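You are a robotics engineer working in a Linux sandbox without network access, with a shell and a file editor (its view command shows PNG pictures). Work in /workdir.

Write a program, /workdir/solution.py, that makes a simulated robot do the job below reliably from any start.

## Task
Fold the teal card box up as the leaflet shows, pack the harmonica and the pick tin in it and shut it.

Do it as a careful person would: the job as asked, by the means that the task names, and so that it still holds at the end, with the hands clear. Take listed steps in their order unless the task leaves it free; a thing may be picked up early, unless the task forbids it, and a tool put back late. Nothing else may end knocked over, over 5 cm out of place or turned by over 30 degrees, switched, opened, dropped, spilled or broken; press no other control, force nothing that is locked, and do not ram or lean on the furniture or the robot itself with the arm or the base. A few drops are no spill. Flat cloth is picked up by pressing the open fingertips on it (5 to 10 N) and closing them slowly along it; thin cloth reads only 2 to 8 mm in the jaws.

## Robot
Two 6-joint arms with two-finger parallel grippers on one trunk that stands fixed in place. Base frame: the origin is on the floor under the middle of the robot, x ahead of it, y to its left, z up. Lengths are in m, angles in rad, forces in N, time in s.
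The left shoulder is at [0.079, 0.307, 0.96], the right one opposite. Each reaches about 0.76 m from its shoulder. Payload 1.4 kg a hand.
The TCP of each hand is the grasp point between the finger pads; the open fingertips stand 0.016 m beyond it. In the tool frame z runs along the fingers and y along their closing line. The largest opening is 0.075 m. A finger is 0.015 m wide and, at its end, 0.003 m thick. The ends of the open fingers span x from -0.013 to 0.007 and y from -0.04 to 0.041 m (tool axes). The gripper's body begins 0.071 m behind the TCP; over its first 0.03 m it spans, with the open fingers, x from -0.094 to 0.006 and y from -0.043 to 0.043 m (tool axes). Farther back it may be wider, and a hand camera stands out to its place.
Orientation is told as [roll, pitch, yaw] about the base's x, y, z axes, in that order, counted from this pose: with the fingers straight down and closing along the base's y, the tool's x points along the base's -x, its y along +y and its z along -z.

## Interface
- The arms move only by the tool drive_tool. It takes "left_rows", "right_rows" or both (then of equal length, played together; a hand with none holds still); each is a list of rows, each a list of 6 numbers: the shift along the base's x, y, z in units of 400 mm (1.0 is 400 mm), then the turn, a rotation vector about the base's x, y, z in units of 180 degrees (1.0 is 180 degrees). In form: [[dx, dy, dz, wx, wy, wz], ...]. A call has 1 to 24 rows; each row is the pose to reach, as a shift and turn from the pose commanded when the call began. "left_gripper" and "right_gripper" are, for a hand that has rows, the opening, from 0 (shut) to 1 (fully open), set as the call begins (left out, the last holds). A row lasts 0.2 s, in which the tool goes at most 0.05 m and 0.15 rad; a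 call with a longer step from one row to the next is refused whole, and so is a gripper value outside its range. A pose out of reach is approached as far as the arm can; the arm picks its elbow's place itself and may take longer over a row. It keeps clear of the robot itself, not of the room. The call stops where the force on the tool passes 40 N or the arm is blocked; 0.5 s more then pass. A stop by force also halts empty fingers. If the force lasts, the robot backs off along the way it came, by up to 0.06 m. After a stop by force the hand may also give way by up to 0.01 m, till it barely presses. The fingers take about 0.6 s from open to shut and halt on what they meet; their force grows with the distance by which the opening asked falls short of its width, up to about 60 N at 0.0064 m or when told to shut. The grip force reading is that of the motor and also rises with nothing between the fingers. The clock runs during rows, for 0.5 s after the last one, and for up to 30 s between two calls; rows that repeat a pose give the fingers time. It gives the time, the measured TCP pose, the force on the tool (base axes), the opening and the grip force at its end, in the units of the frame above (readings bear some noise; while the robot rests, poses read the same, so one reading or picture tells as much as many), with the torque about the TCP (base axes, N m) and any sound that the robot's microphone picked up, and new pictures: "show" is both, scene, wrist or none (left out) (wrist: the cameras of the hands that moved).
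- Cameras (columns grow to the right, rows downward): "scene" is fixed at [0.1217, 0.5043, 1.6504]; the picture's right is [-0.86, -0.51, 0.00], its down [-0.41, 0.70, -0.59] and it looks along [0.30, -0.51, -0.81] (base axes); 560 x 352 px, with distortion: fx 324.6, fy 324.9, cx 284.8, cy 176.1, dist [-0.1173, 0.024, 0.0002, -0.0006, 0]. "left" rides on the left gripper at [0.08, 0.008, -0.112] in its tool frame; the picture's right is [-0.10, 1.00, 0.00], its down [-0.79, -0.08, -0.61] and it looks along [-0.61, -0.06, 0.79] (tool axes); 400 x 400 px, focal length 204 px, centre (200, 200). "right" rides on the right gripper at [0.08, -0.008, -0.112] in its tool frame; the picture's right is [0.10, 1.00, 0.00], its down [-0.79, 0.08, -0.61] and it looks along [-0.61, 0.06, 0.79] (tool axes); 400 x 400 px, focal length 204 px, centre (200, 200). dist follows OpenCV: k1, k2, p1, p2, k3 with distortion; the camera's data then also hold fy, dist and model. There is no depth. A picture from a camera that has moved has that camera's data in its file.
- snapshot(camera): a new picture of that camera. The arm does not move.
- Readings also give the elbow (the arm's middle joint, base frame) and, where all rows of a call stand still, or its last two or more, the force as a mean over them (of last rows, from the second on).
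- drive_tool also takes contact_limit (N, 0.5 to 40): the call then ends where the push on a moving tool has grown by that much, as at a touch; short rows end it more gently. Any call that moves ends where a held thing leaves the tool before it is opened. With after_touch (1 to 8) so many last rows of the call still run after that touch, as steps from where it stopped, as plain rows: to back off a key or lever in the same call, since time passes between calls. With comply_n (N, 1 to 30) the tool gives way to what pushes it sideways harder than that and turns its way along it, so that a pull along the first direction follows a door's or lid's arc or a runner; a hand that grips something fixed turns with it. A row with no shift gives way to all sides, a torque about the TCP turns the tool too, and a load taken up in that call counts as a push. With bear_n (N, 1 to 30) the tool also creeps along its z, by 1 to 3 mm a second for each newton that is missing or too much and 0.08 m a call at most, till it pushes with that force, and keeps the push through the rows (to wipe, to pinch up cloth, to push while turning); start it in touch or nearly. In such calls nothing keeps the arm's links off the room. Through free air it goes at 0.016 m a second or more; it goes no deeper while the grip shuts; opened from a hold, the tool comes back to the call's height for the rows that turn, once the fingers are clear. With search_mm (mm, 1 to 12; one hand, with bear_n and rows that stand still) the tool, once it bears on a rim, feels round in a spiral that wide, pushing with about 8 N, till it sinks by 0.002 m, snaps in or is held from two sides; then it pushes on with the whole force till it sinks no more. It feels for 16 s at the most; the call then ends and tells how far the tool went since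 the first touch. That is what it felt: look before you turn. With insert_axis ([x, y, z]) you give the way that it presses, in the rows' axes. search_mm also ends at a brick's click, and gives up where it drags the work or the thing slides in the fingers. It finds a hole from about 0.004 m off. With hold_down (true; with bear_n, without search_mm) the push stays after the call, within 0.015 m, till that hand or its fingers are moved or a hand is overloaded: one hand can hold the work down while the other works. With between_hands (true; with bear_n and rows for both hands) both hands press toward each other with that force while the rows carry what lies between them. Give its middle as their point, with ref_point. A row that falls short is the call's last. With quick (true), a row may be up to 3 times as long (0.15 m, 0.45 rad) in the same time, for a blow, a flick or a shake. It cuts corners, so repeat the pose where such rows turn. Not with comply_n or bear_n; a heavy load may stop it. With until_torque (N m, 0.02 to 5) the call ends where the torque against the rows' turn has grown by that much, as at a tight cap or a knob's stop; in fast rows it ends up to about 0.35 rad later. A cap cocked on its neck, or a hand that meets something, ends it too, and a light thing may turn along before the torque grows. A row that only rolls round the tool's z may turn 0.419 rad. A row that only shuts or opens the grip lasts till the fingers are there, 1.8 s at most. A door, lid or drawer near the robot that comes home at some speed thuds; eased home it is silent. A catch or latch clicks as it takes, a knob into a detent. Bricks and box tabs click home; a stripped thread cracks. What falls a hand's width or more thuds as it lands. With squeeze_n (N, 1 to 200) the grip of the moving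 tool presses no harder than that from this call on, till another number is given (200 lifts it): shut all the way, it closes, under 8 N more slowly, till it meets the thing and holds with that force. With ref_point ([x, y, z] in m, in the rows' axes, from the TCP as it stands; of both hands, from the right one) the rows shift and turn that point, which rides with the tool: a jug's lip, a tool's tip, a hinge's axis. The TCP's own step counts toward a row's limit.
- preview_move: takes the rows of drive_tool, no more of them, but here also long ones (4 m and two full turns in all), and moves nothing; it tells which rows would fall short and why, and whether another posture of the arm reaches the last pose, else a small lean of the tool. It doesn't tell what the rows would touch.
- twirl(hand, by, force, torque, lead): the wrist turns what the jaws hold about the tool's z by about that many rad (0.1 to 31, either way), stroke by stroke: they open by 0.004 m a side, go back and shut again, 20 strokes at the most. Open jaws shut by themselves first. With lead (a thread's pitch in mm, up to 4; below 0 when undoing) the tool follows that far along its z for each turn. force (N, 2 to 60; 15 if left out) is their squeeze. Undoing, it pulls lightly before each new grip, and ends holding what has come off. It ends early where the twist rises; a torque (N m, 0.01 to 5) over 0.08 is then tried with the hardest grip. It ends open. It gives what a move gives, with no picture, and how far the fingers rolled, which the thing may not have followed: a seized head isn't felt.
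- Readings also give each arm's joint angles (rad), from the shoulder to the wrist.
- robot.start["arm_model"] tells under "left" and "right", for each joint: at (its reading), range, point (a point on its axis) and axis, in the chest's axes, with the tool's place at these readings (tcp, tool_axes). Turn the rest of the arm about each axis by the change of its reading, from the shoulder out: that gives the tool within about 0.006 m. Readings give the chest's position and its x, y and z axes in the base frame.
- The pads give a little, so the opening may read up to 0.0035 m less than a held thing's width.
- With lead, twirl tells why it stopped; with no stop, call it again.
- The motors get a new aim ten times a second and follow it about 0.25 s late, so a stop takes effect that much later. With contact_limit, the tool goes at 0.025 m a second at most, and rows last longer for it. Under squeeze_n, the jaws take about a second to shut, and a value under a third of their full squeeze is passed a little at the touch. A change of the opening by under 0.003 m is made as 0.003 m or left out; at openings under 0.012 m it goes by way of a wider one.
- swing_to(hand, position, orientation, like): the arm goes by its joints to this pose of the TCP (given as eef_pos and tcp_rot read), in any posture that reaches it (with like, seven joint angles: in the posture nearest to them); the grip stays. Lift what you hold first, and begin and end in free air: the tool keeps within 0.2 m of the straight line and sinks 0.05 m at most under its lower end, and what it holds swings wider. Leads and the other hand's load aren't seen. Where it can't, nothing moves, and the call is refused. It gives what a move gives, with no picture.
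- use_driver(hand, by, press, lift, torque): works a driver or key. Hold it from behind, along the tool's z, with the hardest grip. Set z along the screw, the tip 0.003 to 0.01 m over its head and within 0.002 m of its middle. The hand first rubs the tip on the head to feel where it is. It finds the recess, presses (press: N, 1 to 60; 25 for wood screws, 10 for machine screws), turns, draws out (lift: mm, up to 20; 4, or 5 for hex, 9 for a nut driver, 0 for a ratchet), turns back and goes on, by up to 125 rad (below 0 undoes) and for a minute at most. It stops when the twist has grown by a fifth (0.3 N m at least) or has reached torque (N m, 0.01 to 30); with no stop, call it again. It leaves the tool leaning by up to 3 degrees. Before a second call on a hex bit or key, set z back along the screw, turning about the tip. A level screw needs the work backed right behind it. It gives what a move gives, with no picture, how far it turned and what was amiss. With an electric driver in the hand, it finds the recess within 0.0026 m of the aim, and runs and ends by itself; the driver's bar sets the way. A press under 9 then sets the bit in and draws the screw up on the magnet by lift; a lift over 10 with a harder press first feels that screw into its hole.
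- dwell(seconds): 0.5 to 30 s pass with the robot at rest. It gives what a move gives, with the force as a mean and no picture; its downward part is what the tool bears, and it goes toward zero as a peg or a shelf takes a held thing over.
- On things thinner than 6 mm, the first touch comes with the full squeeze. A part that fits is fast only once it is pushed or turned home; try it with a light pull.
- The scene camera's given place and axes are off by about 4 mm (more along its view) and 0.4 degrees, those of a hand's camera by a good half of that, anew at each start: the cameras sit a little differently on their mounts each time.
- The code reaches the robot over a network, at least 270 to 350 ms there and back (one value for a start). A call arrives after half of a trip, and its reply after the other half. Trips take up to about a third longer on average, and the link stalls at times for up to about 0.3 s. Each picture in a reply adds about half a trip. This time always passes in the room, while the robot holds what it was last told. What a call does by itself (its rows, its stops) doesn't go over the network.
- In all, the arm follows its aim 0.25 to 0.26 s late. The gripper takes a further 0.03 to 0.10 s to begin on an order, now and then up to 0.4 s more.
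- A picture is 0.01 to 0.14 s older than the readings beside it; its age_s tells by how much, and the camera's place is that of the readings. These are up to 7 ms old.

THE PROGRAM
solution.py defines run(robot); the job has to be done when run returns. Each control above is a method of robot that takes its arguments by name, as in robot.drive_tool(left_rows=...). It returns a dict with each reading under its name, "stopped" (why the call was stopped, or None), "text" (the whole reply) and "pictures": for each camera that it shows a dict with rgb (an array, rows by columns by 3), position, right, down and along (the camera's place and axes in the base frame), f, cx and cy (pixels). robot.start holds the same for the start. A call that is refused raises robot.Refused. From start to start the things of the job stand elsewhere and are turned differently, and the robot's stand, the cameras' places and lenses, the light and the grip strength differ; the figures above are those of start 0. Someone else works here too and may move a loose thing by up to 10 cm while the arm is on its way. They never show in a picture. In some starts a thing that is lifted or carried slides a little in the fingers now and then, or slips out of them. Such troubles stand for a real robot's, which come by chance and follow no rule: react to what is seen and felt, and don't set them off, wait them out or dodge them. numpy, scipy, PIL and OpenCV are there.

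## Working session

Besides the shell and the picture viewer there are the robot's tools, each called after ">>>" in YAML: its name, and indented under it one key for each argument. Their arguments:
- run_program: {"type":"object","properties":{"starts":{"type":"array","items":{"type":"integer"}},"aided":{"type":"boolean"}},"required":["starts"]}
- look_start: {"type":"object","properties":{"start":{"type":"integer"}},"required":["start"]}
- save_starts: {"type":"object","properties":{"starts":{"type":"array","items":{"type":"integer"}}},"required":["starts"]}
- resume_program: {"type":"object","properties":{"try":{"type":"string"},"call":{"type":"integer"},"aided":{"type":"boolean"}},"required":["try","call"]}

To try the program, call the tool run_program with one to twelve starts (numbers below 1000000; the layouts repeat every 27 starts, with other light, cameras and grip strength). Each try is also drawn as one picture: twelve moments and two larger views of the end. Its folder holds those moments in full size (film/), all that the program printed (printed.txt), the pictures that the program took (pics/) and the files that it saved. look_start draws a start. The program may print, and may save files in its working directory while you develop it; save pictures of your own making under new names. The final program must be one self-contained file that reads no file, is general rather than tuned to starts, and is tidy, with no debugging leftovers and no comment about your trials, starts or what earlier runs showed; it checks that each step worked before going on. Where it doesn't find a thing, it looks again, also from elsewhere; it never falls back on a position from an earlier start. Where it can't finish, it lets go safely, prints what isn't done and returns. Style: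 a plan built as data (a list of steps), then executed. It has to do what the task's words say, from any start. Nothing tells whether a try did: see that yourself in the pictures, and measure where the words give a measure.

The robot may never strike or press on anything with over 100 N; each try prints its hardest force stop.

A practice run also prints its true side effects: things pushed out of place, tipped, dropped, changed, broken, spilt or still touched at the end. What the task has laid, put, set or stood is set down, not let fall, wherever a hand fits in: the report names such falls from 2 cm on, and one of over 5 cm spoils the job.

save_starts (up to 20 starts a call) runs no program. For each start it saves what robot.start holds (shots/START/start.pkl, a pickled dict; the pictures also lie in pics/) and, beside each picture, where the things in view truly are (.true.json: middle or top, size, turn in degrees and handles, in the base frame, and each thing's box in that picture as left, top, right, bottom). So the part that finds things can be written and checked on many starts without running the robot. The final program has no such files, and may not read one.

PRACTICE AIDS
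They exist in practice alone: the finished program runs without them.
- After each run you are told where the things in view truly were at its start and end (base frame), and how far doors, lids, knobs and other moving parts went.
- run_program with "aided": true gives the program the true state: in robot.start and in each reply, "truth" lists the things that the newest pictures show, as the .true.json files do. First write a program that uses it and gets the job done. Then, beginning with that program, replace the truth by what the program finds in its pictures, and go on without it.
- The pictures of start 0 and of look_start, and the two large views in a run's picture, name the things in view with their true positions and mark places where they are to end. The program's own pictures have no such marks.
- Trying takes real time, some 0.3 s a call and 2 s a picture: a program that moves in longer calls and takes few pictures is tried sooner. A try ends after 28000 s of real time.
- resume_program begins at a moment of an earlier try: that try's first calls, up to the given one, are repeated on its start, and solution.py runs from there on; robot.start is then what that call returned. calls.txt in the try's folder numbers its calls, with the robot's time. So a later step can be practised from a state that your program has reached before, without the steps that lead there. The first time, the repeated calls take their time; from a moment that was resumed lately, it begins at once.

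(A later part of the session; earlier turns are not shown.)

>>> run_program:
  starts: [295]
  aided: true

```text
start 295: the program ran to its end; ended at 115 s after 70 calls; force stops 0; side effects: none; picture: runs/114_start295/film.png
truly, at the start (base frame, m): teal card box middle [0.503, 0.124, 0.751], turned -54.0 degrees; harmonica middle [0.54, 0.378, 0.76], turned -34.0 degrees; teal card box inside top [0.504, 0.125, 0.753], turned -54.0 degrees; pick tin middle [0.543, -0.181, 0.759], turned -54.0 degrees; green plug middle [0.612, -0.424, 0.757], turned 90.0 degrees; green plug middle [0.612, -0.466, 0.757], turned 90.0 degrees; red plug middle [0.612, -0.383, 0.757], turned 90.0 degrees; red plug middle [0.612, -0.341, 0.757], turned 90.0 degrees; teal card box left side middle [0.438, 0.213, 0.751], turned to -0.0 degrees (shut 90.0, open 0.0); teal card box left back ear middle [0.503, 0.26, 0.751], turned to 0.0 degrees (shut 90.0, open 0.0); teal card box left front ear middle [0.371, 0.165, 0.751], turned to -0.0 degrees (shut 90.0, open 0.0)
truly, at the end (base frame, m): teal card box middle [0.503, 0.124, 0.752], turned -54.0 degrees; harmonica middle [0.54, 0.378, 0.76], turned -34.0 degrees; teal card box inside top [0.504, 0.125, 0.753], turned -54.0 degrees; pick tin middle [0.543, -0.181, 0.759], turned -54.0 degrees; teal card box inner wall middle [0.394, 0.046, 0.752], turned to 0.1 degrees (shut 90.0, open 0.0); teal card box right front ear middle [0.5, -0.014, 0.752], turned to 0.0 degrees (shut 90.0, open 0.0); teal card box wall top middle [0.416, 0.061, 0.752], turned to -0.1 degrees (shut 90.0, open 0.0); teal card box left side middle [0.438, 0.213, 0.752], turned to 0.0 degrees (shut 90.0, open 0.0);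 teal card box front wall middle [0.437, 0.077, 0.752], turned to 0.0 degrees (shut 90.0, open 0.0); teal card box left front ear middle [0.371, 0.165, 0.752], turned to 0.0 degrees (shut 90.0, open 0.0); teal card box left back ear middle [0.503, 0.26, 0.752], turned to -0.0 degrees (shut 90.0, open 0.0); teal card box right side middle [0.567, 0.035, 0.752], turned to 0.0 degrees (shut 90.0, open 0.0); teal card box left lid wing middle [0.573, 0.297, 0.752], turned to -0.0 degrees (shut 90.0, open 0.0); teal card box back wall middle [0.568, 0.171, 0.752], turned to -0.0 degrees (shut 90.0, open 0.0); teal card box right back ear middle [0.632, 0.081, 0.752], turned to -0.0 degrees (shut 90.0, open 0.0); teal card box lid middle [0.628, 0.215, 0.752], turned to 0.0 degrees (shut 90.0, open 0.0)
truly, parts that move: teal card box left side turns from 90 (shut) to 0 (open) degrees: -0 at the start, -0 to -0 on the way, 0 at the end; teal card box left back ear turns from 90 (shut) to 0 (open) degrees: 0 at the start, 0 to 0 on the way, -0 at the end; teal card box left front ear turns from 90 (shut) to 0 (open) degrees: -0 at the start, -0 to -0 on the way, 0 at the end; teal card box front wall turns from 90 (shut) to 0 (open) degrees: -0 at the start, -0 to -0 on the way, 0 at the end; teal card box wall top turns from 90 (shut) to 0 (open) degrees: -0 at the start, -0.1 to -0 on the way, -0.1 at the end; teal card box inner wall turns from 90 (shut) to 0 (open) degrees: -0 at the start, -0 to 0.1 on the way, 0.1 at the end; teal card box back wall turns from 90 (shut) to 0 (open) degrees: -0 at the start, -0 to -0 on the way, -0 at the end; teal card box left lid wing turns from 90 (shut) to 0 (open) degrees: 0 at the start, 0 to 0 on the way, -0 at the end
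find the harmonica: the harmonica is not to be seen
FAILED find the harmonica
```

```bash
cd /workdir; cp v/final_112.py solution.py; grep SPOT runs/114_start295/log.txt; for f in runs/*/log.txt; do grep -h -m3 "SPOT.*harmonica " $f | head -1 | sed "s|^|$(dirname $f | cut -c6-) |"; done | tail -80
```

```text
   SPOT #44 harmonica 0.22 at 724,439 156 true 540,378,760 -34.0 tilt 0
   SPOT #46 harmonica 0.26 at 726,442 157 true 540,378,760 -34.0 tilt 0
   SPOT #48 harmonica 0.22 at 530,366 146 true 540,378,760 -34.0 tilt 0
   SPOT #50 harmonica 0.27 at 725,435 153 true 540,378,760 -34.0 tilt 0
   SPOT #52 harmonica 0.27 at 706,445 164 true 540,378,760 -34.0 tilt 0
   SPOT #56 harmonica 0.14 at 607,-466 68 true 540,378,760 -34.0 tilt 0
   SPOT #58 harmonica 0.11 at 723,69 154 true 540,378,760 -34.0 tilt 0
   SPOT #60 harmonica 0.25 at 278,-66 91 true 540,378,760 -34.0 tilt 0
   SPOT #62 harmonica 0.24 at 280,-257 92 true 540,378,760 -34.0 tilt 0
   SPOT #64 harmonica 0.09 at 590,-157 36 true 540,378,760 -34.0 tilt 0
069_start6    SPOT #38 harmonica 0.62 at 518,142 27 true 522,142,760 -154.0 tilt 0
071_start1    SPOT #38 harmonica 0.45 at 516,270 173 true 522,278,760 -6.0 tilt 0
071_start11    SPOT #38 harmonica 0.53 at 490,289 153 true 491,293,760 -26.0 tilt 0
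071_start16    SPOT #38 harmonica 0.47 at 469,296 7 true 465,302,760 9.0 tilt 0
071_start20    SPOT #38 harmonica 0.59 at 454,348 150 true 457,349,760 -30.0 tilt 0
071_start25    SPOT #38 harmonica 0.32 at 532,366 143 true 540,378,760 -34.0 tilt 0
071_start6    SPOT #38 harmonica 0.43 at 516,144 29 true 522,142,760 -154.0 tilt 0
077_start0    SPOT #38 harmonica 0.53 at 522,130 91 true 522,126,760 -89.0 tilt 0
077_start13    SPOT #38 harmonica 0.63 at 400,288 43 true 412,285,760 -137.0 tilt 0
077_start18    SPOT #38 harmonica 0.59 at 428,249 31 true 423,246,760 31.0 tilt 0
077_start2    SPOT #38 harmonica 0.55 at 455,214 83 true 459,218,760 85.0 tilt 0
077_start24    SPOT #38 harmonica 0.79 at 428,285 144 true 427,280,760 -36.0 tilt 0
077_start7    SPOT #38 harmonica 0.71 at 363,222 79 true 367,220,760 78.0 tilt 0
078_start14    SPOT #38 harmonica 0.54 at 382,300 37 true 379,299,760 38.0 tilt 0
078_start2    SPOT #38 harmonica 0.53 at 454,214 83 true 459,218,760 85.0 tilt 0
078_start21    SPOT #38 harmonica 0.54 at 415,269 92 true 423,273,760 93.0 tilt 0
078_start24    SPOT #38 harmonica 0.79 at 428,286 144 true 427,280,760 -36.0 tilt 0
078_start4    SPOT #38 harmonica 0.64 at 428,150 58 true 434,149,760 -122.0 tilt 0
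078_start9    SPOT #38 harmonica 0.49 at 446,211 150 true 451,216,760 -29.0 tilt 0
086_start28    SPOT #38 harmonica 0.49 at 513,273 173 true 522,278,760 -6.0 tilt 0
086_start30    SPOT #38 harmonica 0.54 at 486,273 139 true 492,273,760 141.0 tilt 0
086_start32    SPOT #38 harmonica 0.54 at 459,340 11 true 468,341,760 11.0 tilt 0
086_start33    SPOT #38 harmonica 0.34 at 507,147 42 true 522,142,760 -154.0 tilt 0
086_start35    SPOT #38 harmonica 0.65 at 455,298 102 true 460,296,760 103.0 tilt 0
086_start37    SPOT #38 harmonica 0.76 at 441,287 51 true 432,291,760 -129.0 tilt 0
086_start38    SPOT #38 harmonica 0.55 at 488,290 153 true 491,293,760 -26.0 tilt 0
086_start39    SPOT #38 harmonica 0.37 at 528,278 141 true 532,288,760 143.0 tilt 0
097_start35    SPOT #246 harmonica 0.21 at 470,321 130 true 459,307,764 129.0 tilt 90
098_start61    SPOT #38 harmonica 0.65 at 364,223 79 
098_start69    SPOT #38 harmonica 0.46 at 491,283 7 
098_start70    SPOT #38 harmonica 0.51 at 473,298 7 
098_start71    SPOT #38 harmonica 0.51 at 435,287 177 
098_start73    SPOT #38 harmonica 0.69 at 419,217 113 
098_start74    SPOT #38 harmonica 0.61 at 454,344 149 
098_start76    SPOT #38 harmonica 0.61 at 442,212 76 
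098_start77    SPOT #38 harmonica 0.63 at 425,202 82 
098_start79    SPOT #38 harmonica 0.31 at 541,368 133 
098_start80    SPOT #38 harmonica 0.52 at 458,175 79 
099_start37    SPOT #44 harmonica 0.69 at 446,287 51 true 432,291,760 -129.0 tilt 0
099_start69    SPOT #44 harmonica 0.62 at 466,286 6 true 505,283,760 7.0 tilt 0
099_start77    SPOT #44 harmonica 0.65 at 423,205 83 true 431,197,760 81.0 tilt 0
099_start80    SPOT #44 harmonica 0.54 at 454,180 80 true 462,170,760 80.0 tilt 0
102_start108    SPOT #44 harmonica 0.32 at 516,136 91 
102_start110    SPOT #44 harmonica 0.49 at 454,215 84 
102_start112    SPOT #44 harmonica 0.59 at 432,149 58 
102_start114    SPOT #44 harmonica 0.27 at 509,153 47 
102_start116    SPOT #44 harmonica 0.64 at 457,299 103 
102_start117    SPOT #44 harmonica 0.62 at 450,213 151 
102_start119    SPOT #44 harmonica 0.23 at 492,291 154 
102_start121    SPOT #44 harmonica 0.61 at 405,288 43 
102_start122    SPOT #44 harmonica 0.48 at 380,305 39 
102_start126    SPOT #44 harmonica 0.65 at 432,244 32 
102_start129    SPOT #44 harmonica 0.66 at 420,268 92 
102_start132    SPOT #44 harmonica 0.62 at 428,288 144 
104_start142    SPOT #44 harmonica 0.68 at 364,222 78 true 367,220,760 78.0 tilt 0
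104_start150    SPOT #44 harmonica 0.56 at 458,289 8 true 505,283,760 7.0 tilt 0
104_start151    SPOT #44 harmonica 0.51 at 473,298 7 true 465,302,760 9.0 tilt 0
107_start163    SPOT #44 harmonica 0.34 at 510,278 173 true 522,278,760 -6.0 tilt 0
107_start169    SPOT #44 harmonica 0.59 at 362,223 79 true 367,220,760 78.0 tilt 0
107_start175    SPOT #44 harmonica 0.59 at 400,292 43 true 412,285,760 -137.0 tilt 0
107_start177    SPOT #44 harmonica 0.47 at 460,288 7 true 505,283,760 7.0 tilt 0
107_start179    SPOT #44 harmonica 0.53 at 434,287 -2 true 440,288,760 178.0 tilt 0
107_start184    SPOT #44 harmonica 0.67 at 440,211 77 true 455,210,760 77.0 tilt 0
107_start185    SPOT #44 harmonica 0.59 at 423,206 83 true 431,197,760 81.0 tilt 0
107_start187    SPOT #44 harmonica 0.57 at 550,379 146 true 540,378,760 -34.0 tilt 0
107_start188    SPOT #44 harmonica 0.52 at 453,180 80 true 462,170,760 80.0 tilt 0
107_start204    SPOT #44 harmonica 0.47 at 465,287 6 true 505,283,760 7.0 tilt 0
111_start187    SPOT #44 harmonica 0.60 at 550,380 146 true 540,378,760 -34.0 tilt 0
111_start216    SPOT #44 harmonica 0.29 at 509,136 81 true 522,126,760 -89.0 tilt 0
111_start218    SPOT #44 harmonica 0.36 at 456,214 85 true 459,218,760 85.0 tilt 0
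111_start220    SPOT #44 harmonica 0.79 at 426,152 58 true 434,149,760 -122.0 tilt 0
111_start222    SPOT #44 harmonica 0.26 at 510,157 45 true 522,142,760 -154.0 tilt 0
111_start224    SPOT #44 harmonica 0.52 at 458,303 104 true 460,296,760 103.0 tilt 0
111_start225    SPOT #44 harmonica 0.56 at 450,214 150 true 451,216,760 -29.0 tilt 0
111_start227    SPOT #44 harmonica 0.42 at 490,290 151 true 491,293,760 -26.0 tilt 0
111_start230    SPOT #44 harmonica 0.53 at 380,307 39 true 379,299,760 38.0 tilt 0
111_start234    SPOT #44 harmonica 0.44 at 434,246 30 true 423,246,760 31.0 tilt 0
111_start237    SPOT #44 harmonica 0.66 at 421,266 90 true 423,273,760 93.0 tilt 0
111_start240    SPOT #44 harmonica 0.56 at 427,290 143 true 427,280,760 -36.0 tilt 0
114_start295    SPOT #44 harmonica 0.22 at 724,439 156 true 540,378,760 -34.0 tilt 0
```

```bash
cd /workdir; sed -n 1,400p v/p5_steps.py
```

```text
# ---------------------------------------------------------------- laying the blank in place

WORK_PLACE = vec([0.412, 0, -np.pi / 2])  # while the walls are folded
LID_PLACE = vec([0.365, 0, -np.pi / 2])  # while the lid's edges are folded and the box is packed
SHUT_PLACE = vec([0.385, -0.02, 0])  # while the lid is shut
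PRESS_SPOTS = [vec([side * x, y, 0]) / 1000 for side in (-1, 1)
               for x, y in ((111, -82), (110, 80), (99, 164), (55, -135), (45, 226))]


def find_blank(job):
    views = job.survey()
    guesses = [search(views, flat_blank(0.45, 0, 0), 0.25, range(yaw, yaw + 60, 4)) for yaw in range(0, 360, 60)]
    job.box = max(guesses, key=lambda guess: sum(fit_camera(view, guess, True).merit for view in views))
    names = job.calibrate(views + job.calibration_views())
    if min(map(names.count, HANDS)) < 4:
        job.box = None


def feel_blank(job):
    """Presses on the flat blank, since pictures alone tell the fingertips' height only roughly."""
    def at(hand, height, force=0):
        return Pose(job.near_blank(hand, 0, 55, height), FACING @ tool(hand, 18, 90), vec([0, 0, -force]))

    job.move({hand: [at(hand, 90), at(hand, 25)] for hand in HANDS}, dict.fromkeys(HANDS, 0), step=0.045)
    job.move({hand: [at(hand, 0), at(hand, 0, 12)] for hand in HANDS}, step=0.012, hold=2)
    job.touches = {hand: job.reading for hand in HANDS if abs(job.true_pose(hand).point[2] - PRESSED) < 0.016}
    job.move({hand: job.risen(hand) for hand in HANDS})
    job.adjust()


def on_blank(place, point):
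    return on_table(place) + turn([0, 0, place[2]]) @ point


def next_place(place, share=1):
    """Where one stroke, or a share of it, takes the blank on its way to the work place."""
    middle = on_blank(place, BLANK_MIDDLE)
    middle = middle + (on_blank(WORK_PLACE, BLANK_MIDDLE) - middle) * share
    yaw = place[2] + np.clip(wrap(WORK_PLACE[2] - place[2], 2 * np.pi), -0.75, 0.75) * share
    return np.r_[(middle - turn([0, 0, yaw]) @ BLANK_MIDDLE)[:2], yaw]


def to_shoulder(hand, point):
    return vec([0.06, -0.3 * SIDE[hand]]) - point[:2]


def heading_of(direction):
    return np.degrees(np.arctan2(direction[1], direction[0]))


def reaching(hand, point, force=NO_FORCE):
    """A fingertip pose that comes easily to an arm."""
    toward = to_shoulder(hand, point)
    lean = np.interp(norm(toward), (0.35, 0.58), (15, 33))
    return Pose(point, leaning(toward, lean) @ level_tool(heading_of(toward)), force)


def plan_stroke(place):
    """The two fingertips' tracks for the longest stroke that both arms can make."""
    for share in (1.2, 1, 0.8, 0.6, 0.4, 0.25):
        places = [next_place(place, share * k / 4) for k in range(5)]
        tracks = [vec([on_blank(p, spot) for p in places]) for spot in PRESS_SPOTS]
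        usable = {hand: [track for track in tracks if track[:, 0].min() > 0.305 and norm(track[-1] - track[0]) < 0.15
                         and max(norm(to_shoulder(hand, point)) for point in track) < 0.575] for hand in HANDS}
        pairs = [(left, right) for left in usable['left'] for right in usable['right']
                 if (left - right)[:, 1].min() > 0.11 and norm(left - right).min() > 0.17]
        if pairs:
            return dict(zip(HANDS, max(pairs, key=lambda pair: (pair[0] - pair[1])[:, 1].min())))
    raise Hitch('the blank is out of reach')


def slide_blank(job):
    """Slides the blank toward the work place under two fingertips pressed on its small panels."""
    tracks, press = plan_stroke(job.box[:3]), vec([0, 0, -5])
    for hand, track in tracks.items():
        tracks[hand] = track - unit(track[1] - track[0]) * min(0.008, 0.1 * norm(track[-1] - track[0]))
    job.move({hand: [reaching(hand, track[0] + [0, 0, z]) for z in (0.06, 0.01)] for hand, track in tracks.items()},
             dict.fromkeys(HANDS, 0), step=0.045)
    job.move({hand: [reaching(hand, track[0], press)] for hand, track in tracks.items()}, step=0.007)
    job.move({hand: [reaching(hand, b, press + 2.5 * unit(b - a)) for a, b in zip(track, track[1:])]
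              for hand, track in tracks.items()}, step=0.015)
    job.settle(*HANDS)
    before, after = vec([tracks[hand][0] for hand in HANDS]), vec([job.aim[hand].point for hand in HANDS])
    job.move({hand: job.risen(hand, 0.05) for hand in HANDS})
    change = 0.8 * wrap(heading_of(after[0] - after[1]) - heading_of(before[0] - before[1]))
    centre = before.mean(0) + 0.8 * (after - before).mean(0) + rot_z(change) @ (on_table(job.box) - before.mean(0))
    job.box[:3] = centre[0], centre[1], job.box[2] + np.radians(change)


def lies_at(job, place, shift=0.014, degrees=5):
    return norm(job.box[:2] - place[:2]) < shift and abs(wrap(np.degrees(job.box[2] - place[2]))) < degrees


# ---------------------------------------------------------------- the walls

SHUT_EAR = 74


def pressing(job, x, y, force, rot):
    """The way down onto the flat card, to hold it there."""
    return [job.at(x, y, z, rot) for z in (75, 14, 0)] + [job.at(x, y, 0, rot, (0, 0, -force))]


def shift_box(job, place):
    """Slides the open box back to a place under two fingertips pressed on its base."""
    def ways():
        return {hand: pressing(job, SIDE[hand] * 54, 0, 5, tool(hand, 20, 90)) for hand in HANDS}

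    job.move(ways(), dict.fromkeys(HANDS, 0))
    start = job.box[:3].copy()
    change = np.r_[place[:2] - start[:2], wrap(place[2] - start[2], 2 * np.pi)]
    for share in (0.5, 1.05):
        job.box[:3] = start + change * share
        job.move({hand: way[-1:] for hand, way in ways().items()}, step=0.015)
    job.settle(*HANDS)
    job.move({hand: job.risen(hand) for hand in HANDS})


def either(panels, *angles):
    return [dict(zip(panels, np.atleast_1d(option))) for option in angles]


def fold_side(job, hand):
    """Pries a side's edge off the table, gets under it and folds it well over, as card springs back."""
    side, other, panel = SIDE[hand], OTHER[hand], hand + ' side'
    finger, start = fingertip(-side * 0.5), job.angle(hand + ' side')

    def at(x, z, lean, outward=0, upward=0):
        return job.at(side * x, 0, z, tool(hand, lean, 90), (side * outward, 0, upward), finger)

    def arc(angle, radius, lean, along=0, inward=0):
        c, s = cos_sin(angle)
        return at(86.5 + radius * c, radius * s, lean, -inward * c - along * s, along * c - inward * s)

    job.move({other: pressing(job, -side * 20, 0, 17, tool(other, 25, 80)), hand: [at(150, 70, 12), at(148, 25, 12)]},
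             {other: 0, hand: 0.5})
    if start < 9:
        job.go(hand, at(147, 8, 8), at(146, 0, 8), at(146, 0, 8, 0, -7), step=0.02)
        held_at = job.true_pose(other).point
        job.go(hand, at(132, 0, 8, -13, -7), step=0.012)
        job.go(hand, arc(5, 45, 8, 3, 13), arc(15, 45, 8, 4.5, 13), arc(28, 45, 8, 5.5, 13), step=0.025)
        for lift in (7, 8.5, 10):
            if job.tip(hand, finger)[2] < 22:
                job.go(hand, arc(28, 45, 8, lift, 13))
        job.box[:2] += (job.true_pose(other).point - held_at)[:2]  # the prying has slid the blank a little
        job.go(hand, arc(25, 47, 8), at(150, 30, 15))
    job.go(hand, at(149, 10, 25), at(148, 0, 25), at(146, 0, 25, 0, -3), at(130, 0, 25, -4, -2), step=0.015)
    job.go(hand, arc(15, 44, 25, 2.5, 4), arc(30, 44, 35, 2.5, 2), arc(50, 43, 40, 2.5), step=0.02)
    end = job.bends[panel] = min(168, job.bends[panel] + (87 - start) / 0.7) if start > 74 else 160
    job.go(hand, *[arc(angle, radius, 40, 2.5)
                   for angle, radius in ((70, 41), (90, 39), (110, 38), (130, 38), (end, 38))])
    job.steer({hand: unit(job.aim[hand].force)})
    job.grip({hand: 0.5}, hold=8)
    job.go(hand, arc(125, 40, 40), arc(95, 40, 40), arc(70, 43, 40), at(130, 45, 35), at(135, 85, 25))
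    job.go(other, *job.risen(other))


def fold_ear(job, hand, ear):
    """Takes an ear between the fingers and swings it well past square."""
    side, end = SIDE[hand], -1 if 'front' in ear else 1
    hinge, start = 86.5 + 22 / np.tan(np.radians(job.angle(hand + ' side'))), job.angle(ear)

    def at(angle, z=22, hand_angle=None):
        c, s = cos_sin(angle)
        hand_angle = angle if hand_angle is None else hand_angle
        lean = np.interp(hand_angle, (20, 60), (0, 20)) if end < 0 else np.interp(hand_angle, (100, 150), (24, 0))
        rot = rot_z(side * end * hand_angle) @ rot_x(end * lean) @ tool(hand, roll=90 - 90 * end)
        return job.at(side * (hinge - 36 * s), end * (53.3 + 36 * c), z, rot)

    first = max(start, 22) if end < 0 else start
    job.go(hand, at(start, 80, first), at(start, 22, first), grip=0.6)
    job.go(hand, at(first), grip=0.07, hold=2)
    job.go(hand, *[at(angle) for angle in np.linspace(first, 150, 7)[1:]])
    job.grip({hand: 0}, hold=10)
    job.go(hand, *[at(angle) for angle in np.linspace(150, 92, 4)[1:]], grip=0.15)
    job.go(hand, at(92, 80), grip=0.4)


def ears_of(hand):
    return hand + ' front ear', hand + ' back ear'


EARS = [ear for hand in HANDS for ear in ears_of(hand)]


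def fold_ears(job):
    """Folds in one side's ears that are still out; tells how all four should then stand."""
    out = {hand: [ear for ear in ears_of(hand) if job.angle(ear) < SHUT_EAR] for hand in HANDS}
    hand = max(HANDS, key=lambda hand: len(out[hand]))
    other = OTHER[hand]
    job.go(other, *pressing(job, SIDE[other] * 50, -16, 14, tool(other, 18, 90)), grip=0)
    for ear in out[hand]:
        fold_ear(job, hand, ear)
    job.go(other, *job.risen(other))
    return [{ear: 85 if ear in out[hand] else job.angle(ear) for ear in EARS}]


def tilt_box(job, wall, grasp, angles, slide, place):
    """Holds the box by both sides and tilts it over a wall, so that the table folds that wall up."""
    y, depth, lean = grasp

    def on_side(hand, radius):
        angle = job.angle(hand + ' side')
        c, s = cos_sin(angle)
        rot = rot_y(SIDE[hand] * (90 - angle)) @ rot_x(lean) @ tool(hand)
        return job.at(SIDE[hand] * (86.5 + radius * c), y, radius * s, rot)

    job.move({hand: [on_side(hand, 90), on_side(hand, depth)] for hand in HANDS}, dict.fromkeys(HANDS, 0.4))
    job.grip(dict.fromkeys(HANDS, 0), hold=4)
    held, axes = dict(job.aim), job.axes()
    crease = on_blank(job.box, vec([*PANELS[wall].crease, 0]) / 1000)

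    def tilted(hand, angle):
        change = turn(axes[:, 0] * np.radians(angle) * -PANELS[wall].axis[0])
        shift = axes @ [0, -slide * min(1, 1.5 * angle / angles[-1]), 5] / 1000
        return Pose(crease + shift + change @ (held[hand].point - crease), change @ held[hand].rot)

    job.move({hand: [tilted(hand, angle) for angle in angles] for hand in HANDS}, hold=8, carrying=True)
    back = {hand: [tilted(hand, angle) for angle in angles[-3:0:-1]] for hand in HANDS}
    job.box = refolded(np.r_[place, job.box[3:]], {hand + ' side': 89 for hand in HANDS})
    job.move({hand: back[hand] + [on_side(hand, depth + 4), on_side(hand, depth)] for hand in HANDS}, carrying=True)
    job.grip(dict.fromkeys(HANDS, 0.4))
    job.move({hand: [on_side(hand, 90)] for hand in HANDS})


def start_front_wall(job):
    tilt_box(job, 'front wall', (-8, 14, -8), (5, 15, 25, 35, 45, 52), 0, WORK_PLACE)


FRONT = ['front wall', 'wall top', 'inner wall']
ROLL_X, ROLL_OPENING = 21, 0.72
CREASED = either(FRONT, (52, 42, 8), (52, 38, 28), (45, 5, 5))
LEVEL = (90, 75, 15)  # the angles at which the inner wall lies level over the ears


def on_inner_wall(job, angles, force=0, gap=0, opening=ROLL_OPENING):
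    """The right hand with one finger on the inner wall's outer face, the other out in front."""
    slopes = np.cumsum(angles)
    y, z = vec(cos_sin(slopes)) @ [47.3, 6.7, 36]
    inward = vec(cos_sin(slopes[-1])[::-1])
    tilt, lean = np.interp(slopes[-1], (150, 185), (24, 0)), np.interp(slopes[-1], (150, 200), (30, 24))
    return job.at(ROLL_X, *[-56.5 - y, z] - (1 + gap) * inward, rot_x(tilt) @ tool('right', lean, 90, 90),
                  (0, *force * inward), fingertip(-opening))


def push_inner_wall(job):
    """Holds the base, raises the front wall and pushes the inner wall over until it is about level."""
    rot, angles = tool('right', 42, 88, 90), vec([job.angle(panel) for panel in FRONT])

    def arc(angle, radius, force=0, spot=TIP):
        c, s = cos_sin(angle)
        return job.at(ROLL_X, -56.5 - radius * c, radius * s, rot, (0, force * s, force * c), spot)

    job.move({'left': pressing(job, -32, 20, 18, tool('left', 24, 100, 58)),
              'right': [job.at(90, -150, 115, rot), job.at(ROLL_X, -168, 95, rot)]}, dict.fromkeys(HANDS, 0))
    if sum(angles) < 60:
        job.go('right', job.at(ROLL_X, -166, 16, rot), arc(14, 98, 2), arc(30, 92, 3), arc(50, 88, 2), arc(70, 88, 1),
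               arc(80, 90, 1), step=0.025)
        job.go('right', arc(78, 90, spot=fingertip(-ROLL_OPENING)), grip=ROLL_OPENING)
        angles = vec([72, 5, 5])
    upright = [90, *angles[1:]]
    job.go('right', on_inner_wall(job, angles, gap=5), grip=ROLL_OPENING)
    job.go('right', *[on_inner_wall(job, way, 1) for way in np.linspace(angles, upright, 3)],
           *[on_inner_wall(job, way, 3.5) for way in np.linspace(upright, LEVEL, 6)[1:]], step=0.01, hold=1)


def crease_and_leave(job):
    """Presses the wall top's crease in and lets the wall spring back; tells how it may then stand."""
    job.go('right', on_inner_wall(job, LEVEL, 13), step=0.01, hold=4)
    job.go('right', on_inner_wall(job, LEVEL), on_inner_wall(job, (90, 50, 5)), on_inner_wall(job, (65, 45, 5), gap=8))
    job.go('right', *job.risen('right', 0.12))
    job.go('left', *job.risen('left'))
    return CREASED


def crease_wall_top(job):
    push_inner_wall(job)
    return crease_and_leave(job)


def press_tabs_home(job):
    """The right hand's pinch holds the tabs over their slots, and eases while the left presses on the wall top."""
    rot, clicks = tool('left', 35, 90), job.clicks
    for shift in (4, 11, -3):
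        job.grip({'right': 0})
        y = job.tip('right')[1] + shift
        job.go('left', *[job.at(x, y, z, rot) for x, z in ((-76, 72), (-62, 56), (-62, 49))], step=0.02)
        for force in (10, 22):
            if job.tip('left')[2] > 41:
                job.go('left', job.at(-62, y, 48, rot, (0, 0, -force)), step=0.015, hold=2)
        job.grip({'right': 0.165})
        job.go('left', job.at(-62, y, 48, rot), job.at(-76, y, 72, rot))
        if job.clicks > clicks:
            break


def lock_front_wall(job):
    """Rolls the inner wall down over the ears, pinches it to the front wall and presses its tabs home."""
    beside = job.at(-130, -30, 110, tool('left', 35, 90))
    if is_standing(job.box):
        job.go('left', beside, grip=0)
        take_front_wall(job, 'right', ROLL_X, 24)
    else:
        push_inner_wall(job)
        if job.tip('right', fingertip(-ROLL_OPENING))[2] > 55:
            return crease_and_leave(job)
        holding = tool('left', 24, 100, 58)
        job.go('left', job.at(-32, 20, 0, holding), job.at(-42, 22, 14, holding), job.at(-72, 22, 58, holding), beside)
        for fold, force, opening in ((10, 7, 0.68), (25, 7, 0.6), (42, 6, 0.5), (55, 5, 0.4), (70, 4, 0.28)):
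            pose = on_inner_wall(job, (90, 92, fold), opening=opening)
            job.go('right', pose._replace(force=vec([0, 0, -force])), grip=opening, hold=2)
        pose = on_inner_wall(job, (90, 92, 85), opening=0.14)
        job.go('right', pose._replace(force=vec([0, 0, -3])), grip=0, hold=4)
    if job.width('right') > 0.005:
        press_tabs_home(job)
    job.go('right', job.aim['right']._replace(force=NO_FORCE))
    job.grip({'right': 1})
    job.go('right', *job.risen('right', 0.09))


def start_back_wall(job):
    """Folds the back wall up, and presses down the inner wall, which the tilt can lift a little."""
    tilt_box(job, 'back wall', (25, 20, 53), (7, 16, 26, 36, 46, 56, 66), 45, LID_PLACE)
    for way in (((75, 0), (56, 0), (49, 0)), ((48, 15),), ((48, 0), (75, 0))):
        job.move({hand: [job.at(SIDE[hand] * 56, -53, z, tool(hand, 25, 90), (0, 0, -force)) for z, force in way]
                  for hand in HANDS}, dict.fromkeys(HANDS, 0), step=0.02, hold=1)


BACK = ['back wall', 'lid']


# ---------------------------------------------------------------- the lid

def behind(slope, radius, above=0):
    """Y and Z of a point on, or above, the back wall and lid as they lie open at a slope."""
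    c, s = cos_sin(slope)
    return 56.7 + radius * c - above * s, radius * s + above * c


def fold_wing(job, hand):
    """One hand presses the lid on the table while the other sweeps its wing flat."""
    side, other, slope = SIDE[hand], OTHER[hand], job.angle('back wall')
    wing, y = hand + ' lid wing', 168

    def on_lid(angle, above=0, force=0):
        lid_y, lid_z = behind(angle, 85)
        return job.at(side * 5, lid_y, lid_z + 1 + above, tool(other, 27, 55), (0, 0, -force))

    def at(x, y, z, lean, force=NO_FORCE):
        return job.at(side * x, y, z, tool(hand, lean, 78), force)

    def arc(angle, radius, lean, force=0):
        c, s = cos_sin(angle)
        return at(82 + radius * c, y, radius * s + 2, lean, (-side * force * s, 0, force * c))

    job.go(hand, at(170, y, 100, 45), at(150, y, 45, 45), at(106, y, 5, 45), grip=0, step=0.04)
    job.go(other, on_lid(slope, 80), on_lid(slope, 5), grip=0)
    job.move({other: [on_lid(slope / 2, 0, 2), on_lid(0, 0, 5), on_lid(0, 0, 17)],
              hand: [at(100, y, 6, 45), at(100, y, 8, 45, (-side * 2, 0, 0.5))]}, step=0.02)
    job.go(hand, arc(35, 28, 45, 3.5), arc(65, 26, 42, 4), arc(95, 24, 37, 4.5),
           at(66, y, 23, 35, (-side * 5, 0, -1.5)), step=0.02, hold=1)
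    job.steer({hand: unit(job.aim[hand].force)})
    job.go(hand, arc(152, 28, 35, 8), arc(176, 29, 35, 12), step=0.02, hold=2)
    job.go(hand, *[arc(angle, 33, 35) for angle in (165, 140, 110, 80)], at(110, y, 60, 35), at(135, y - 20, 120, 35))
    job.go(other, on_lid(0), on_lid(slope / 2), on_lid(slope, 5), on_lid(slope, 90))


def take_front_wall(job, hand, x, lean):
    rot = tool(hand, lean, 90, 90)
    job.go(hand, job.at(SIDE[hand] * x, -53.2, 95, rot), job.at(SIDE[hand] * x, -53.2, 26, rot), grip=0.45)
    job.grip({hand: 0}, hold=4)


def leave_front_wall(job, hand):
    job.go(hand, job.aim[hand]._replace(force=NO_FORCE))
    job.grip({hand: 0.45})
    job.go(hand, *job.risen(hand, 0.095))


def fold_flap(job):
    """Raises the lid by its flap, and turns the flap down between the fingers."""
    rot = tool('left', 35, 90, 90)
    slope = job.angle('back wall') + 0.75 * job.angle('lid')

    def hook(angle, force, below=22, beyond=0, opening=0.8):
        y, z = behind(angle, 188)
        return job.at(-30, y + beyond, z - below, rot_x(np.interp(angle, (45, 80), (10, 0))) @ rot,
                      (0, -force, 0), fingertip(opening))

    def bent(angle, fold, depth=16):
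        c, s = cos_sin(fold)
        return job.at(-30, *behind(angle, 150 + depth * c, depth * s), rot_x(angle - 90 + fold) @ rot)

    job.go('left', job.at(-150, 60, 170, tool('left', 35, 85, 45)), step=0.045)
    take_front_wall(job, 'right', 50, 44)
    job.go('right', job.aim['right']._replace(force=vec([0, 0, -3])))
    job.go('left', hook(slope, 0, -45, 16), hook(slope, 0, 22, 16), grip=0.8)
    job.go('left', *map(hook, np.linspace(slope + 2, 86, 5), (3.5, 2.5, 1.5, 1, 1)), step=0.02)
```

```bash
cd /workdir; sed -n 400,620p v/p5_steps.py
```

```text
    job.go('left', *map(hook, np.linspace(slope + 2, 86, 5), (3.5, 2.5, 1.5, 1, 1)), step=0.02)
    for opening in (0.55, 0.3, 0):
        job.go('left', hook(86, 1, opening=opening), grip=opening)
    is_held = job.width('left') > THICKNESS / 2
    if is_held:
        job.go('left', *[bent(np.interp(fold, (0, 80), (86, 55)), fold) for fold in np.linspace(0, 115, 6)], hold=6)
        job.go('left', bent(48, 90), bent(48, 60))
        job.grip({'left': 0.3})
        job.go('left', bent(48, 60, 70))
    job.go('left', job.at(-120, 70, 190, tool('left', 25, 85, 70)))
    leave_front_wall(job, 'right')
    return None if is_held else either(BACK, (35, 8))


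def move_box(job, place):
    """Takes the box by its front wall and sets it down at a place."""
    job.step_aside('right')
    take_front_wall(job, 'left', 20, 22)
    start, held = job.box[:3].copy(), job.aim['left']
    way = []
    for share, lift in ((0, 0.003), (0.33, 0.003), (0.67, 0.003), (1, 0.003), (1, 0)):
        change = turn([0, 0, wrap(place[2] - start[2], 2 * np.pi) * share])
        centre = on_table(start + (place - start) * share, lift)
        way.append(Pose(centre + change @ (held.point - on_table(start)), change @ held.rot))
    job.go('left', *way, step=0.02, carrying=True)
    job.box[:3] = place
    leave_front_wall(job, 'left')
    job.go('left', *job.risen('left', 0.15))


def shut_lid(job):
    """The left hand brings the lid over and down while the right one tucks its flap in.

    One left finger lies on the lid; the other backs the back wall against the push on the flap.
    """
    x, finger, right_rot = 50, fingertip(-1.08), rot_x(49) @ tool('right', roll=-90)
    wall, lid, errors = job.angle('back wall'), job.angle('lid'), dict.fromkeys(HANDS, 0)

    def right_at(x, y, z, force=NO_FORCE):
        return job.at(*vec([x, y, z]) - errors['right'], right_rot, force)

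    def on_lid(wall, lid, force=0, gap=0, radius=72):
        c, s = cos_sin(wall + lid)
        point = vec(behind(wall, 46.9)) + vec([c, s]) * radius + vec([s, -c]) * (1 + gap)
        lean = np.interp(wall + lid, (40, 60, 120), (44, 50, 50))
        return job.at(*np.r_[x, point] - errors['left'], rot_x(-lean) @ tool('left', 5, 90, 90),
                      (0, -force * s, force * c), finger)

    def astride(lid, push, press, gap=0):
        lean = 90 - lid + np.degrees(np.arcsin((12 * cos_sin(lid)[1] + 0.5) / 78))
        return job.at(*vec([x, 57.5 + gap, 35]) - errors['left'], rot_x(-lean) @ tool('left', 5, 90, 90),
                      (0, -push, -press), fingertip(1))

    def on_flap(lid, fold, radius, force=0, gap=0):
        (c, s), (flap_c, flap_s) = cos_sin(lid), cos_sin(lid + fold - 90)
        crease = vec([56.7 - 103.2 * s, 47.3 + 103.2 * c])
        along, outward = -vec([flap_c, flap_s]), vec([-flap_s, flap_c])
        return right_at(x, *crease + along * radius + outward * (2 + gap), (0, *-force * outward))

    def tuck(lid, fold, radius, push, press):
        flap = on_flap(lid, fold, radius, max(2.5, norm(job.aim['right'].force)))
        job.move({'left': [astride(lid, push, press)], 'right': [flap]}, step=0.015, hold=1)
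        job.steer({'right': unit(flap.force)}, most=5, beyond=0.003)

    behind_lid = on_lid(wall, lid, gap=22, radius=120)
    job.move({'left': [behind_lid._replace(point=on_table(behind_lid.point, 0.18))],
              'right': [right_at(86.5, -40, 120)]}, {'left': 1, 'right': 0}, hold=1)
    errors['right'] = job.sight_error('right')
    errors['left'] = errors['right'] * [1, 1, 0]
    job.go('right', right_at(86.5, -14, 60), right_at(86.5, -14, 48), right_at(86.5, -14, 48, (1, 0, -14)))
    job.go('left', behind_lid, on_lid(wall, lid, gap=14))
    job.go('left', *[on_lid(angle, lid, 1.5) for angle in np.linspace(wall + 5, 90, 4)], step=0.02)
    over = [on_lid(90, angle, 4, radius=radius) for angle, radius in ((15, 72), (30, 68), (42, 64)) if angle > lid]
    job.go('left', *over, astride(47, 2, 2, gap=4), astride(48, 5, 2), step=0.012, hold=2)
    _, y, z = job.tip('left', fingertip(1))
    if abs(57.5 - y) > 20 or z > 48:
        raise Hitch('the finger has not come to rest on the back wall')
    errors['left'][1] = 57.5 - y
    job.go('left', astride(48, 0.5, 1.5))
    job.go('right', right_at(86.5, -14, 48), right_at(88, -26, 58), right_at(100, -85, 85), right_at(x, -85, 120),
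           on_flap(46, 59, 18, gap=12))
    job.move({'left': [astride(50, 0.5, 1)], 'right': [on_flap(50, 70, 22, 2.5)]}, step=0.015)
    for stage in ((53, 88, 27, 1.5, 1), (57, 108, 29, 2.7, 1), (64, 110, 29, 2.7, 1.5), (75, 106, 22, 2.7, 2.5)):
        tuck(*stage)
    job.move({'left': [astride(78, 0, 3)], 'right': [right_at(x, -75, 66)]}, step=0.015)
    job.move({'left': [astride(88, 0, 4)], 'right': [right_at(70, -70, 76), right_at(84, -36, 72)]}, step=0.015)
    job.move({'left': [astride(88, 0, 0)], 'right': [right_at(84, -36, 48), right_at(84, -36, 48, (0, 0, -13))]},
             step=0.012, hold=2)
    job.go('right', right_at(84, -36, 48), right_at(84, -60, 70), right_at(84, -90, 80))
    job.go('left', *[astride(angle, 0, 0, gap) for angle, gap in ((84, 4), (66, 6), (48, 10))],
           on_lid(70, 40, gap=20), step=0.02)
    job.move({hand: job.risen(hand, 0.17) for hand in HANDS})


# ---------------------------------------------------------------- the harmonica and the pick tin

Grasp = namedtuple('Grasp', 'rot heading lean opening')


def footprint(name, thing):
    """Points along a thing's middle line; it covers half its width around them."""
    kind = KINDS[name]
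    return thing.xy + np.outer(np.linspace(-0.5, 0.5, 5) * (kind.length - kind.width), cos_sin(thing.heading))


def clearance(job, name, thing):
    """How far a thing lies from the blank's whole course and from where the hands will work."""
    places = [job.box[:3]]
    for _ in range(5):
        places += [next_place(places[-1], share) for share in (0.25, 0.5, 0.75, 1)]
    points = footprint(name, thing)
    course = np.concatenate([(EDGE[::4] @ turn([0, 0, place[2]]).T)[:, :2] + place[:2] for place in places])
    return min(norm(course - points[:, None]).min(), abs(points[:, 1]).min() - 0.19) - KINDS[name].width / 2


def obstacles(job, name):
    """Points over which a finger cannot come down: the box's raised panels and the other thing."""
    card = placed(panel_frames(job.box), EDGE, EDGE_OWNER)
    ring = vec(cos_sin(np.arange(0, 360, 20))).T
    others = [point + ring * KINDS[other].width / 2
              for other, thing in job.things.items() if other != name for point in footprint(other, thing)]
    return np.concatenate([card[card[:, 2] > TABLE + 0.008, :2], *others])


def grasp_for(job, name, thing):
    """The best way to take a thing across its width: upright, and with room for the fingers."""
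    kind, options, around = KINDS[name], [], obstacles(job, name)
    toward = to_shoulder(kind.hand, thing.xy)
    is_round = kind.length == kind.width
    for heading in heading_of(toward) + np.arange(-75, 76, 15) if is_round else thing.heading + vec([0, 180]):
        fingers = thing.xy + np.outer((1, -1), cos_sin(heading + 90)) * (kind.width / 2 + 0.008)
        room = min(norm(around - fingers[:, None]).min(), 0.025)
        for lean in range(0, 50, 5):
            rot = leaning(toward, lean) @ level_tool(heading)
            joints, miss = job.arm[kind.hand].solve(Pose(on_table(thing.xy, 0.004), rot))
            cost = miss * 2e4 + lean + 100 * abs(rot[2, 1]) + 3 * abs(joints[5]) - 2000 * room
            options.append((cost, Grasp(rot, heading, lean, min(kind.width + 0.008 + 0.8 * room, MAX_OPENING))))
            if miss < 1e-4:
                break
    return min(options, key=lambda option: option[0])[1]


def take(job, name):
    """Grasps a thing, looking at it once more from close by."""
    kind = KINDS[name]
    hand = kind.hand
    job.step_aside(OTHER[hand])
    for _ in range(4):
        thing = job.things[name]
        grasp = grasp_for(job, name, thing)
        job.go(hand, *[Pose(on_table(thing.xy, z), grasp.rot) for z in (0.13, 0.075)], grip=1, step=0.045)
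        job.find(name, near=thing)
        seen = job.things[name]
        if norm(seen.xy - thing.xy) < 0.02 and abs(wrap(seen.heading - thing.heading, 180)) < 15:
            break
    thing = job.things[name]
    grasp = grasp_for(job, name, thing)
    lowest = 0.004 + abs(grasp.rot[2, 1]) * grasp.opening / 2
    job.go(hand, *[Pose(on_table(thing.xy, z), grasp.rot) for z in (0.06, 0.04, 0.025, 0.012, lowest)],
           grip=grasp.opening / MAX_OPENING, step=0.02)
    if job.true_pose(hand).point[2] > TABLE + lowest + 0.009:
        raise Hitch('the fingers did not get down beside the ' + name)
    job.grip({hand: 0}, hold=4)
    job.handled.add(name)
    if not kind.least_width < job.width(hand) < kind.width + 0.004:
        raise Hitch('the fingers missed the ' + name)
    return grasp


def carry(job, name, goal, lift):
    """Takes a thing over to a place and sets it down there, or else puts it back."""
    kind = KINDS[name]
    hand, grasp, thing = kind.hand, take(job, name), job.things[name]
    held, width, along = job.true_pose(hand), job.width(hand), vec([*cos_sin(grasp.heading), 0])
    foot = on_table(held.point + along * (along @ (on_table(thing.xy) - held.point)))
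    spot, level = TIP + (foot - held.point) @ held.rot, turn(along * np.arcsin(held.rot[2, 1])) @ grasp.rot
    easy = heading_of(to_shoulder(hand, (thing.xy + goal.xy) / 2))
    swivel = wrap(goal.heading - easy) - wrap(grasp.heading - easy)

    def on_way(share, height, force=0):
        return Pose(on_table(foot[:2] + (goal.xy - foot[:2]) * share, height), rot_z(swivel * share) @ level,
                    vec([0, 0, -force]), spot)

    def set_down(start, end):
        job.go(hand, *[on_way(share, lift) for share in (start, 0.5, end)], carrying=True)
        if job.width(hand) < kind.least_width:
            raise Hitch(f'the {name} slipped out')
        job.go(hand, on_way(end, 0.009), on_way(end, 0, 1.5), step=0.012, carrying=True)
        return job.true_pose(hand, spot).point[2] < TABLE + 0.012

    job.things[name] = goal if set_down(0, 1) or not set_down(1, 0) else thing
    job.grip({hand: (width + 0.009) / MAX_OPENING})
    job.go(hand, *job.risen(hand, 0.09))
    job.find(name, near=job.things[name])


def set_aside(job, name):
    """Lays a thing beside the work place, out of the blank's way."""
    y, thing = -SIDE[KINDS[name].hand], job.whereabouts(name)
    spots = [Thing(vec([x, y * far]), 180) for x in (0.4, 0.44) for far in (0.25, 0.28, 0.31, 0.34)]
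    spot = max(spots, key=lambda s: min(clearance(job, name, s), 0.05) - 0.05 * norm(s.xy - thing.xy))
    carry(job, name, spot, 0.015)


def pack(job, name):
    if grasp_for(job, name, job.whereabouts(name)).lean > 15:
        set_aside(job, name)
    x, y, heading = KINDS[name].in_box
    carry(job, name, Thing(on_blank(job.box, vec([x, y, 0]) / 1000)[:2], heading + np.degrees(job.box[2])), 0.064)


def is_packed(job, name):
    if name not in job.things:
        return False
    x, y, _ = vec([job.in_box(on_table(point)) for point in footprint(name, job.things[name])]).T
    half = KINDS[name].width * 500
    return abs(x).max() + half < 80 and y.min() - half > -44 and y.max() + half < 56
```

```bash
cd /workdir; cat v/t10.py v/t9.py v/t13.py 2>/dev/null | cut -c1-260; ls -la v/*.pkl
```

```text
exec(open('/workdir/v/off.py').read())
for run in sys.argv[1:]:
    V,T=load_rec(run); out=[]
    for n,r in V.items():
        if 'shut the lid' not in r['step'] or r['name']!='right': continue
        view=mkview(r); tr=truth_state(r['box'],[view]); b=r['box']
        pose=about(read_pose(view.reading,'right'),TIP)
        rel=lambda cam,s:((cam.place+cam.axes@view.given.axes.T@(pose.point-view.given.place))-on_table(s))@turn([0,0,s[2]])*1e3
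        think=rel(view.camera,b)
        if think[2]>112 or not 30<think[0]<70 or think[1]<-68: continue
        f=max((fit([view],tr+np.r_[0,dy,np.zeros(len(tr)-2)],np.r_[.006,.006,.03,[1e-4 for k in SLOT]],(.004,.02),(10,7,5,3,2)) for dy in(-.008,-.004,0,.004,.008)),key=lambda f:f.merit); real=rel(f.cameras[0],f.state)
        fr=panel_frames(np.r_[0,0,0,tr[3:]]); i=NAMES.index('lid flap'); loc=(real/1e3+[0,0,TABLE]-fr[1][i])@fr[0][i]*1e3-[0,206.8,0]
        out.append(f'{loc[1]:.0f}')
    print(run,'lever',*out)
exec(open('/workdir/v/off.py').read())
V,T=load_rec(sys.argv[1]); ims=[]
def tip_of(s):
    fr=panel_frames(np.r_[0,0,0,s[3:]]); i=NAMES.index('lid flap'); p=fr[0][i]@[0,.2452,0]+fr[1][i]; return np.round([p[1]*1e3,(p[2]-TABLE)*1e3],1)
for a in sys.argv[2:]:
    n,lid,fold=map(int,a.split(','))
    r=V[n]; view=mkview(r); s=refolded(r['box'],{'back wall':88,'lid':lid,'lid flap':fold})
    tr=truth_state(s,[view]); t=time.time()
    spread=np.r_[.005,.005,.03,[{'back wall':.05,'lid':.12,'lid flap':.25}.get(k,1e-4) for k in SLOT]]
    f=fit([view],s,spread,(.002,.01),(14,10,7,5,3,2)); cam=f.cameras[0]
    pose=about(read_pose(view.reading,'right'),TIP); p=cam.place+cam.axes@view.given.axes.T@(pose.point-view.given.place)
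    fr=panel_frames(f.state); i=NAMES.index('lid flap'); loc=(p-fr[1][i])@fr[0][i]*1e3-[0,206.8,0]
    g=lambda s:[round(np.degrees(s[SLOT[k]])) for k in('back wall','lid','lid flap')]
    print(n,'true',g(tr),tip_of(tr),'fit',g(f.state),tip_of(f.state),f'share {f.share:.2f} {time.time()-t:.1f}s finger',np.round(loc,1))
    ims.append(label(draw(view,f.state,cam,1),n))
mont(ims,3)
exec(open('/workdir/v/off.py').read())
res=pickle.load(open('/tmp/res.pkl','rb')); key=('edge',.4)
W=sorted([(o[key],n) for c,n,o in res if o[key][1]>30],reverse=True); ims=[]
for (s,e,xy),n in W[:40]:
    run,k=n[:-1].split('#'); 
    if len(ims)<16:
        v=mkview(load_rec(run)[0][int(k)]); p=v.project(on_table(xy,.027)).astype(int); im=cv2.copyMakeBorder(v.picture['rgb'][...,::-1].astype('u1'),80,80,80,80,0)[p[1]:p[1]+160,p[0]:p[0]+160].copy(); cv2.circle(im,(80,80),3,(0,255,0)); ims.append(label(im,f'
    print(f'{s:.2f}({xy[0]:.2f},{xy[1]:.2f})',end=' ')
mont(ims,8)
-rw-r--r-- 1 agent agent     33325 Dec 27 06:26 v/h6_0.0.pkl
-rw-r--r-- 1 agent agent     33325 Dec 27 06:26 v/h6_1.0.pkl
-rw-r--r-- 1 agent agent  53856645 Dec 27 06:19 v/spotfeat.pkl
-rw-r--r-- 1 agent agent  68635093 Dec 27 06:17 v/spotmaps.pkl
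-rw-r--r-- 1 agent agent 149782222 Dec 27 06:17 v/spots.pkl
```

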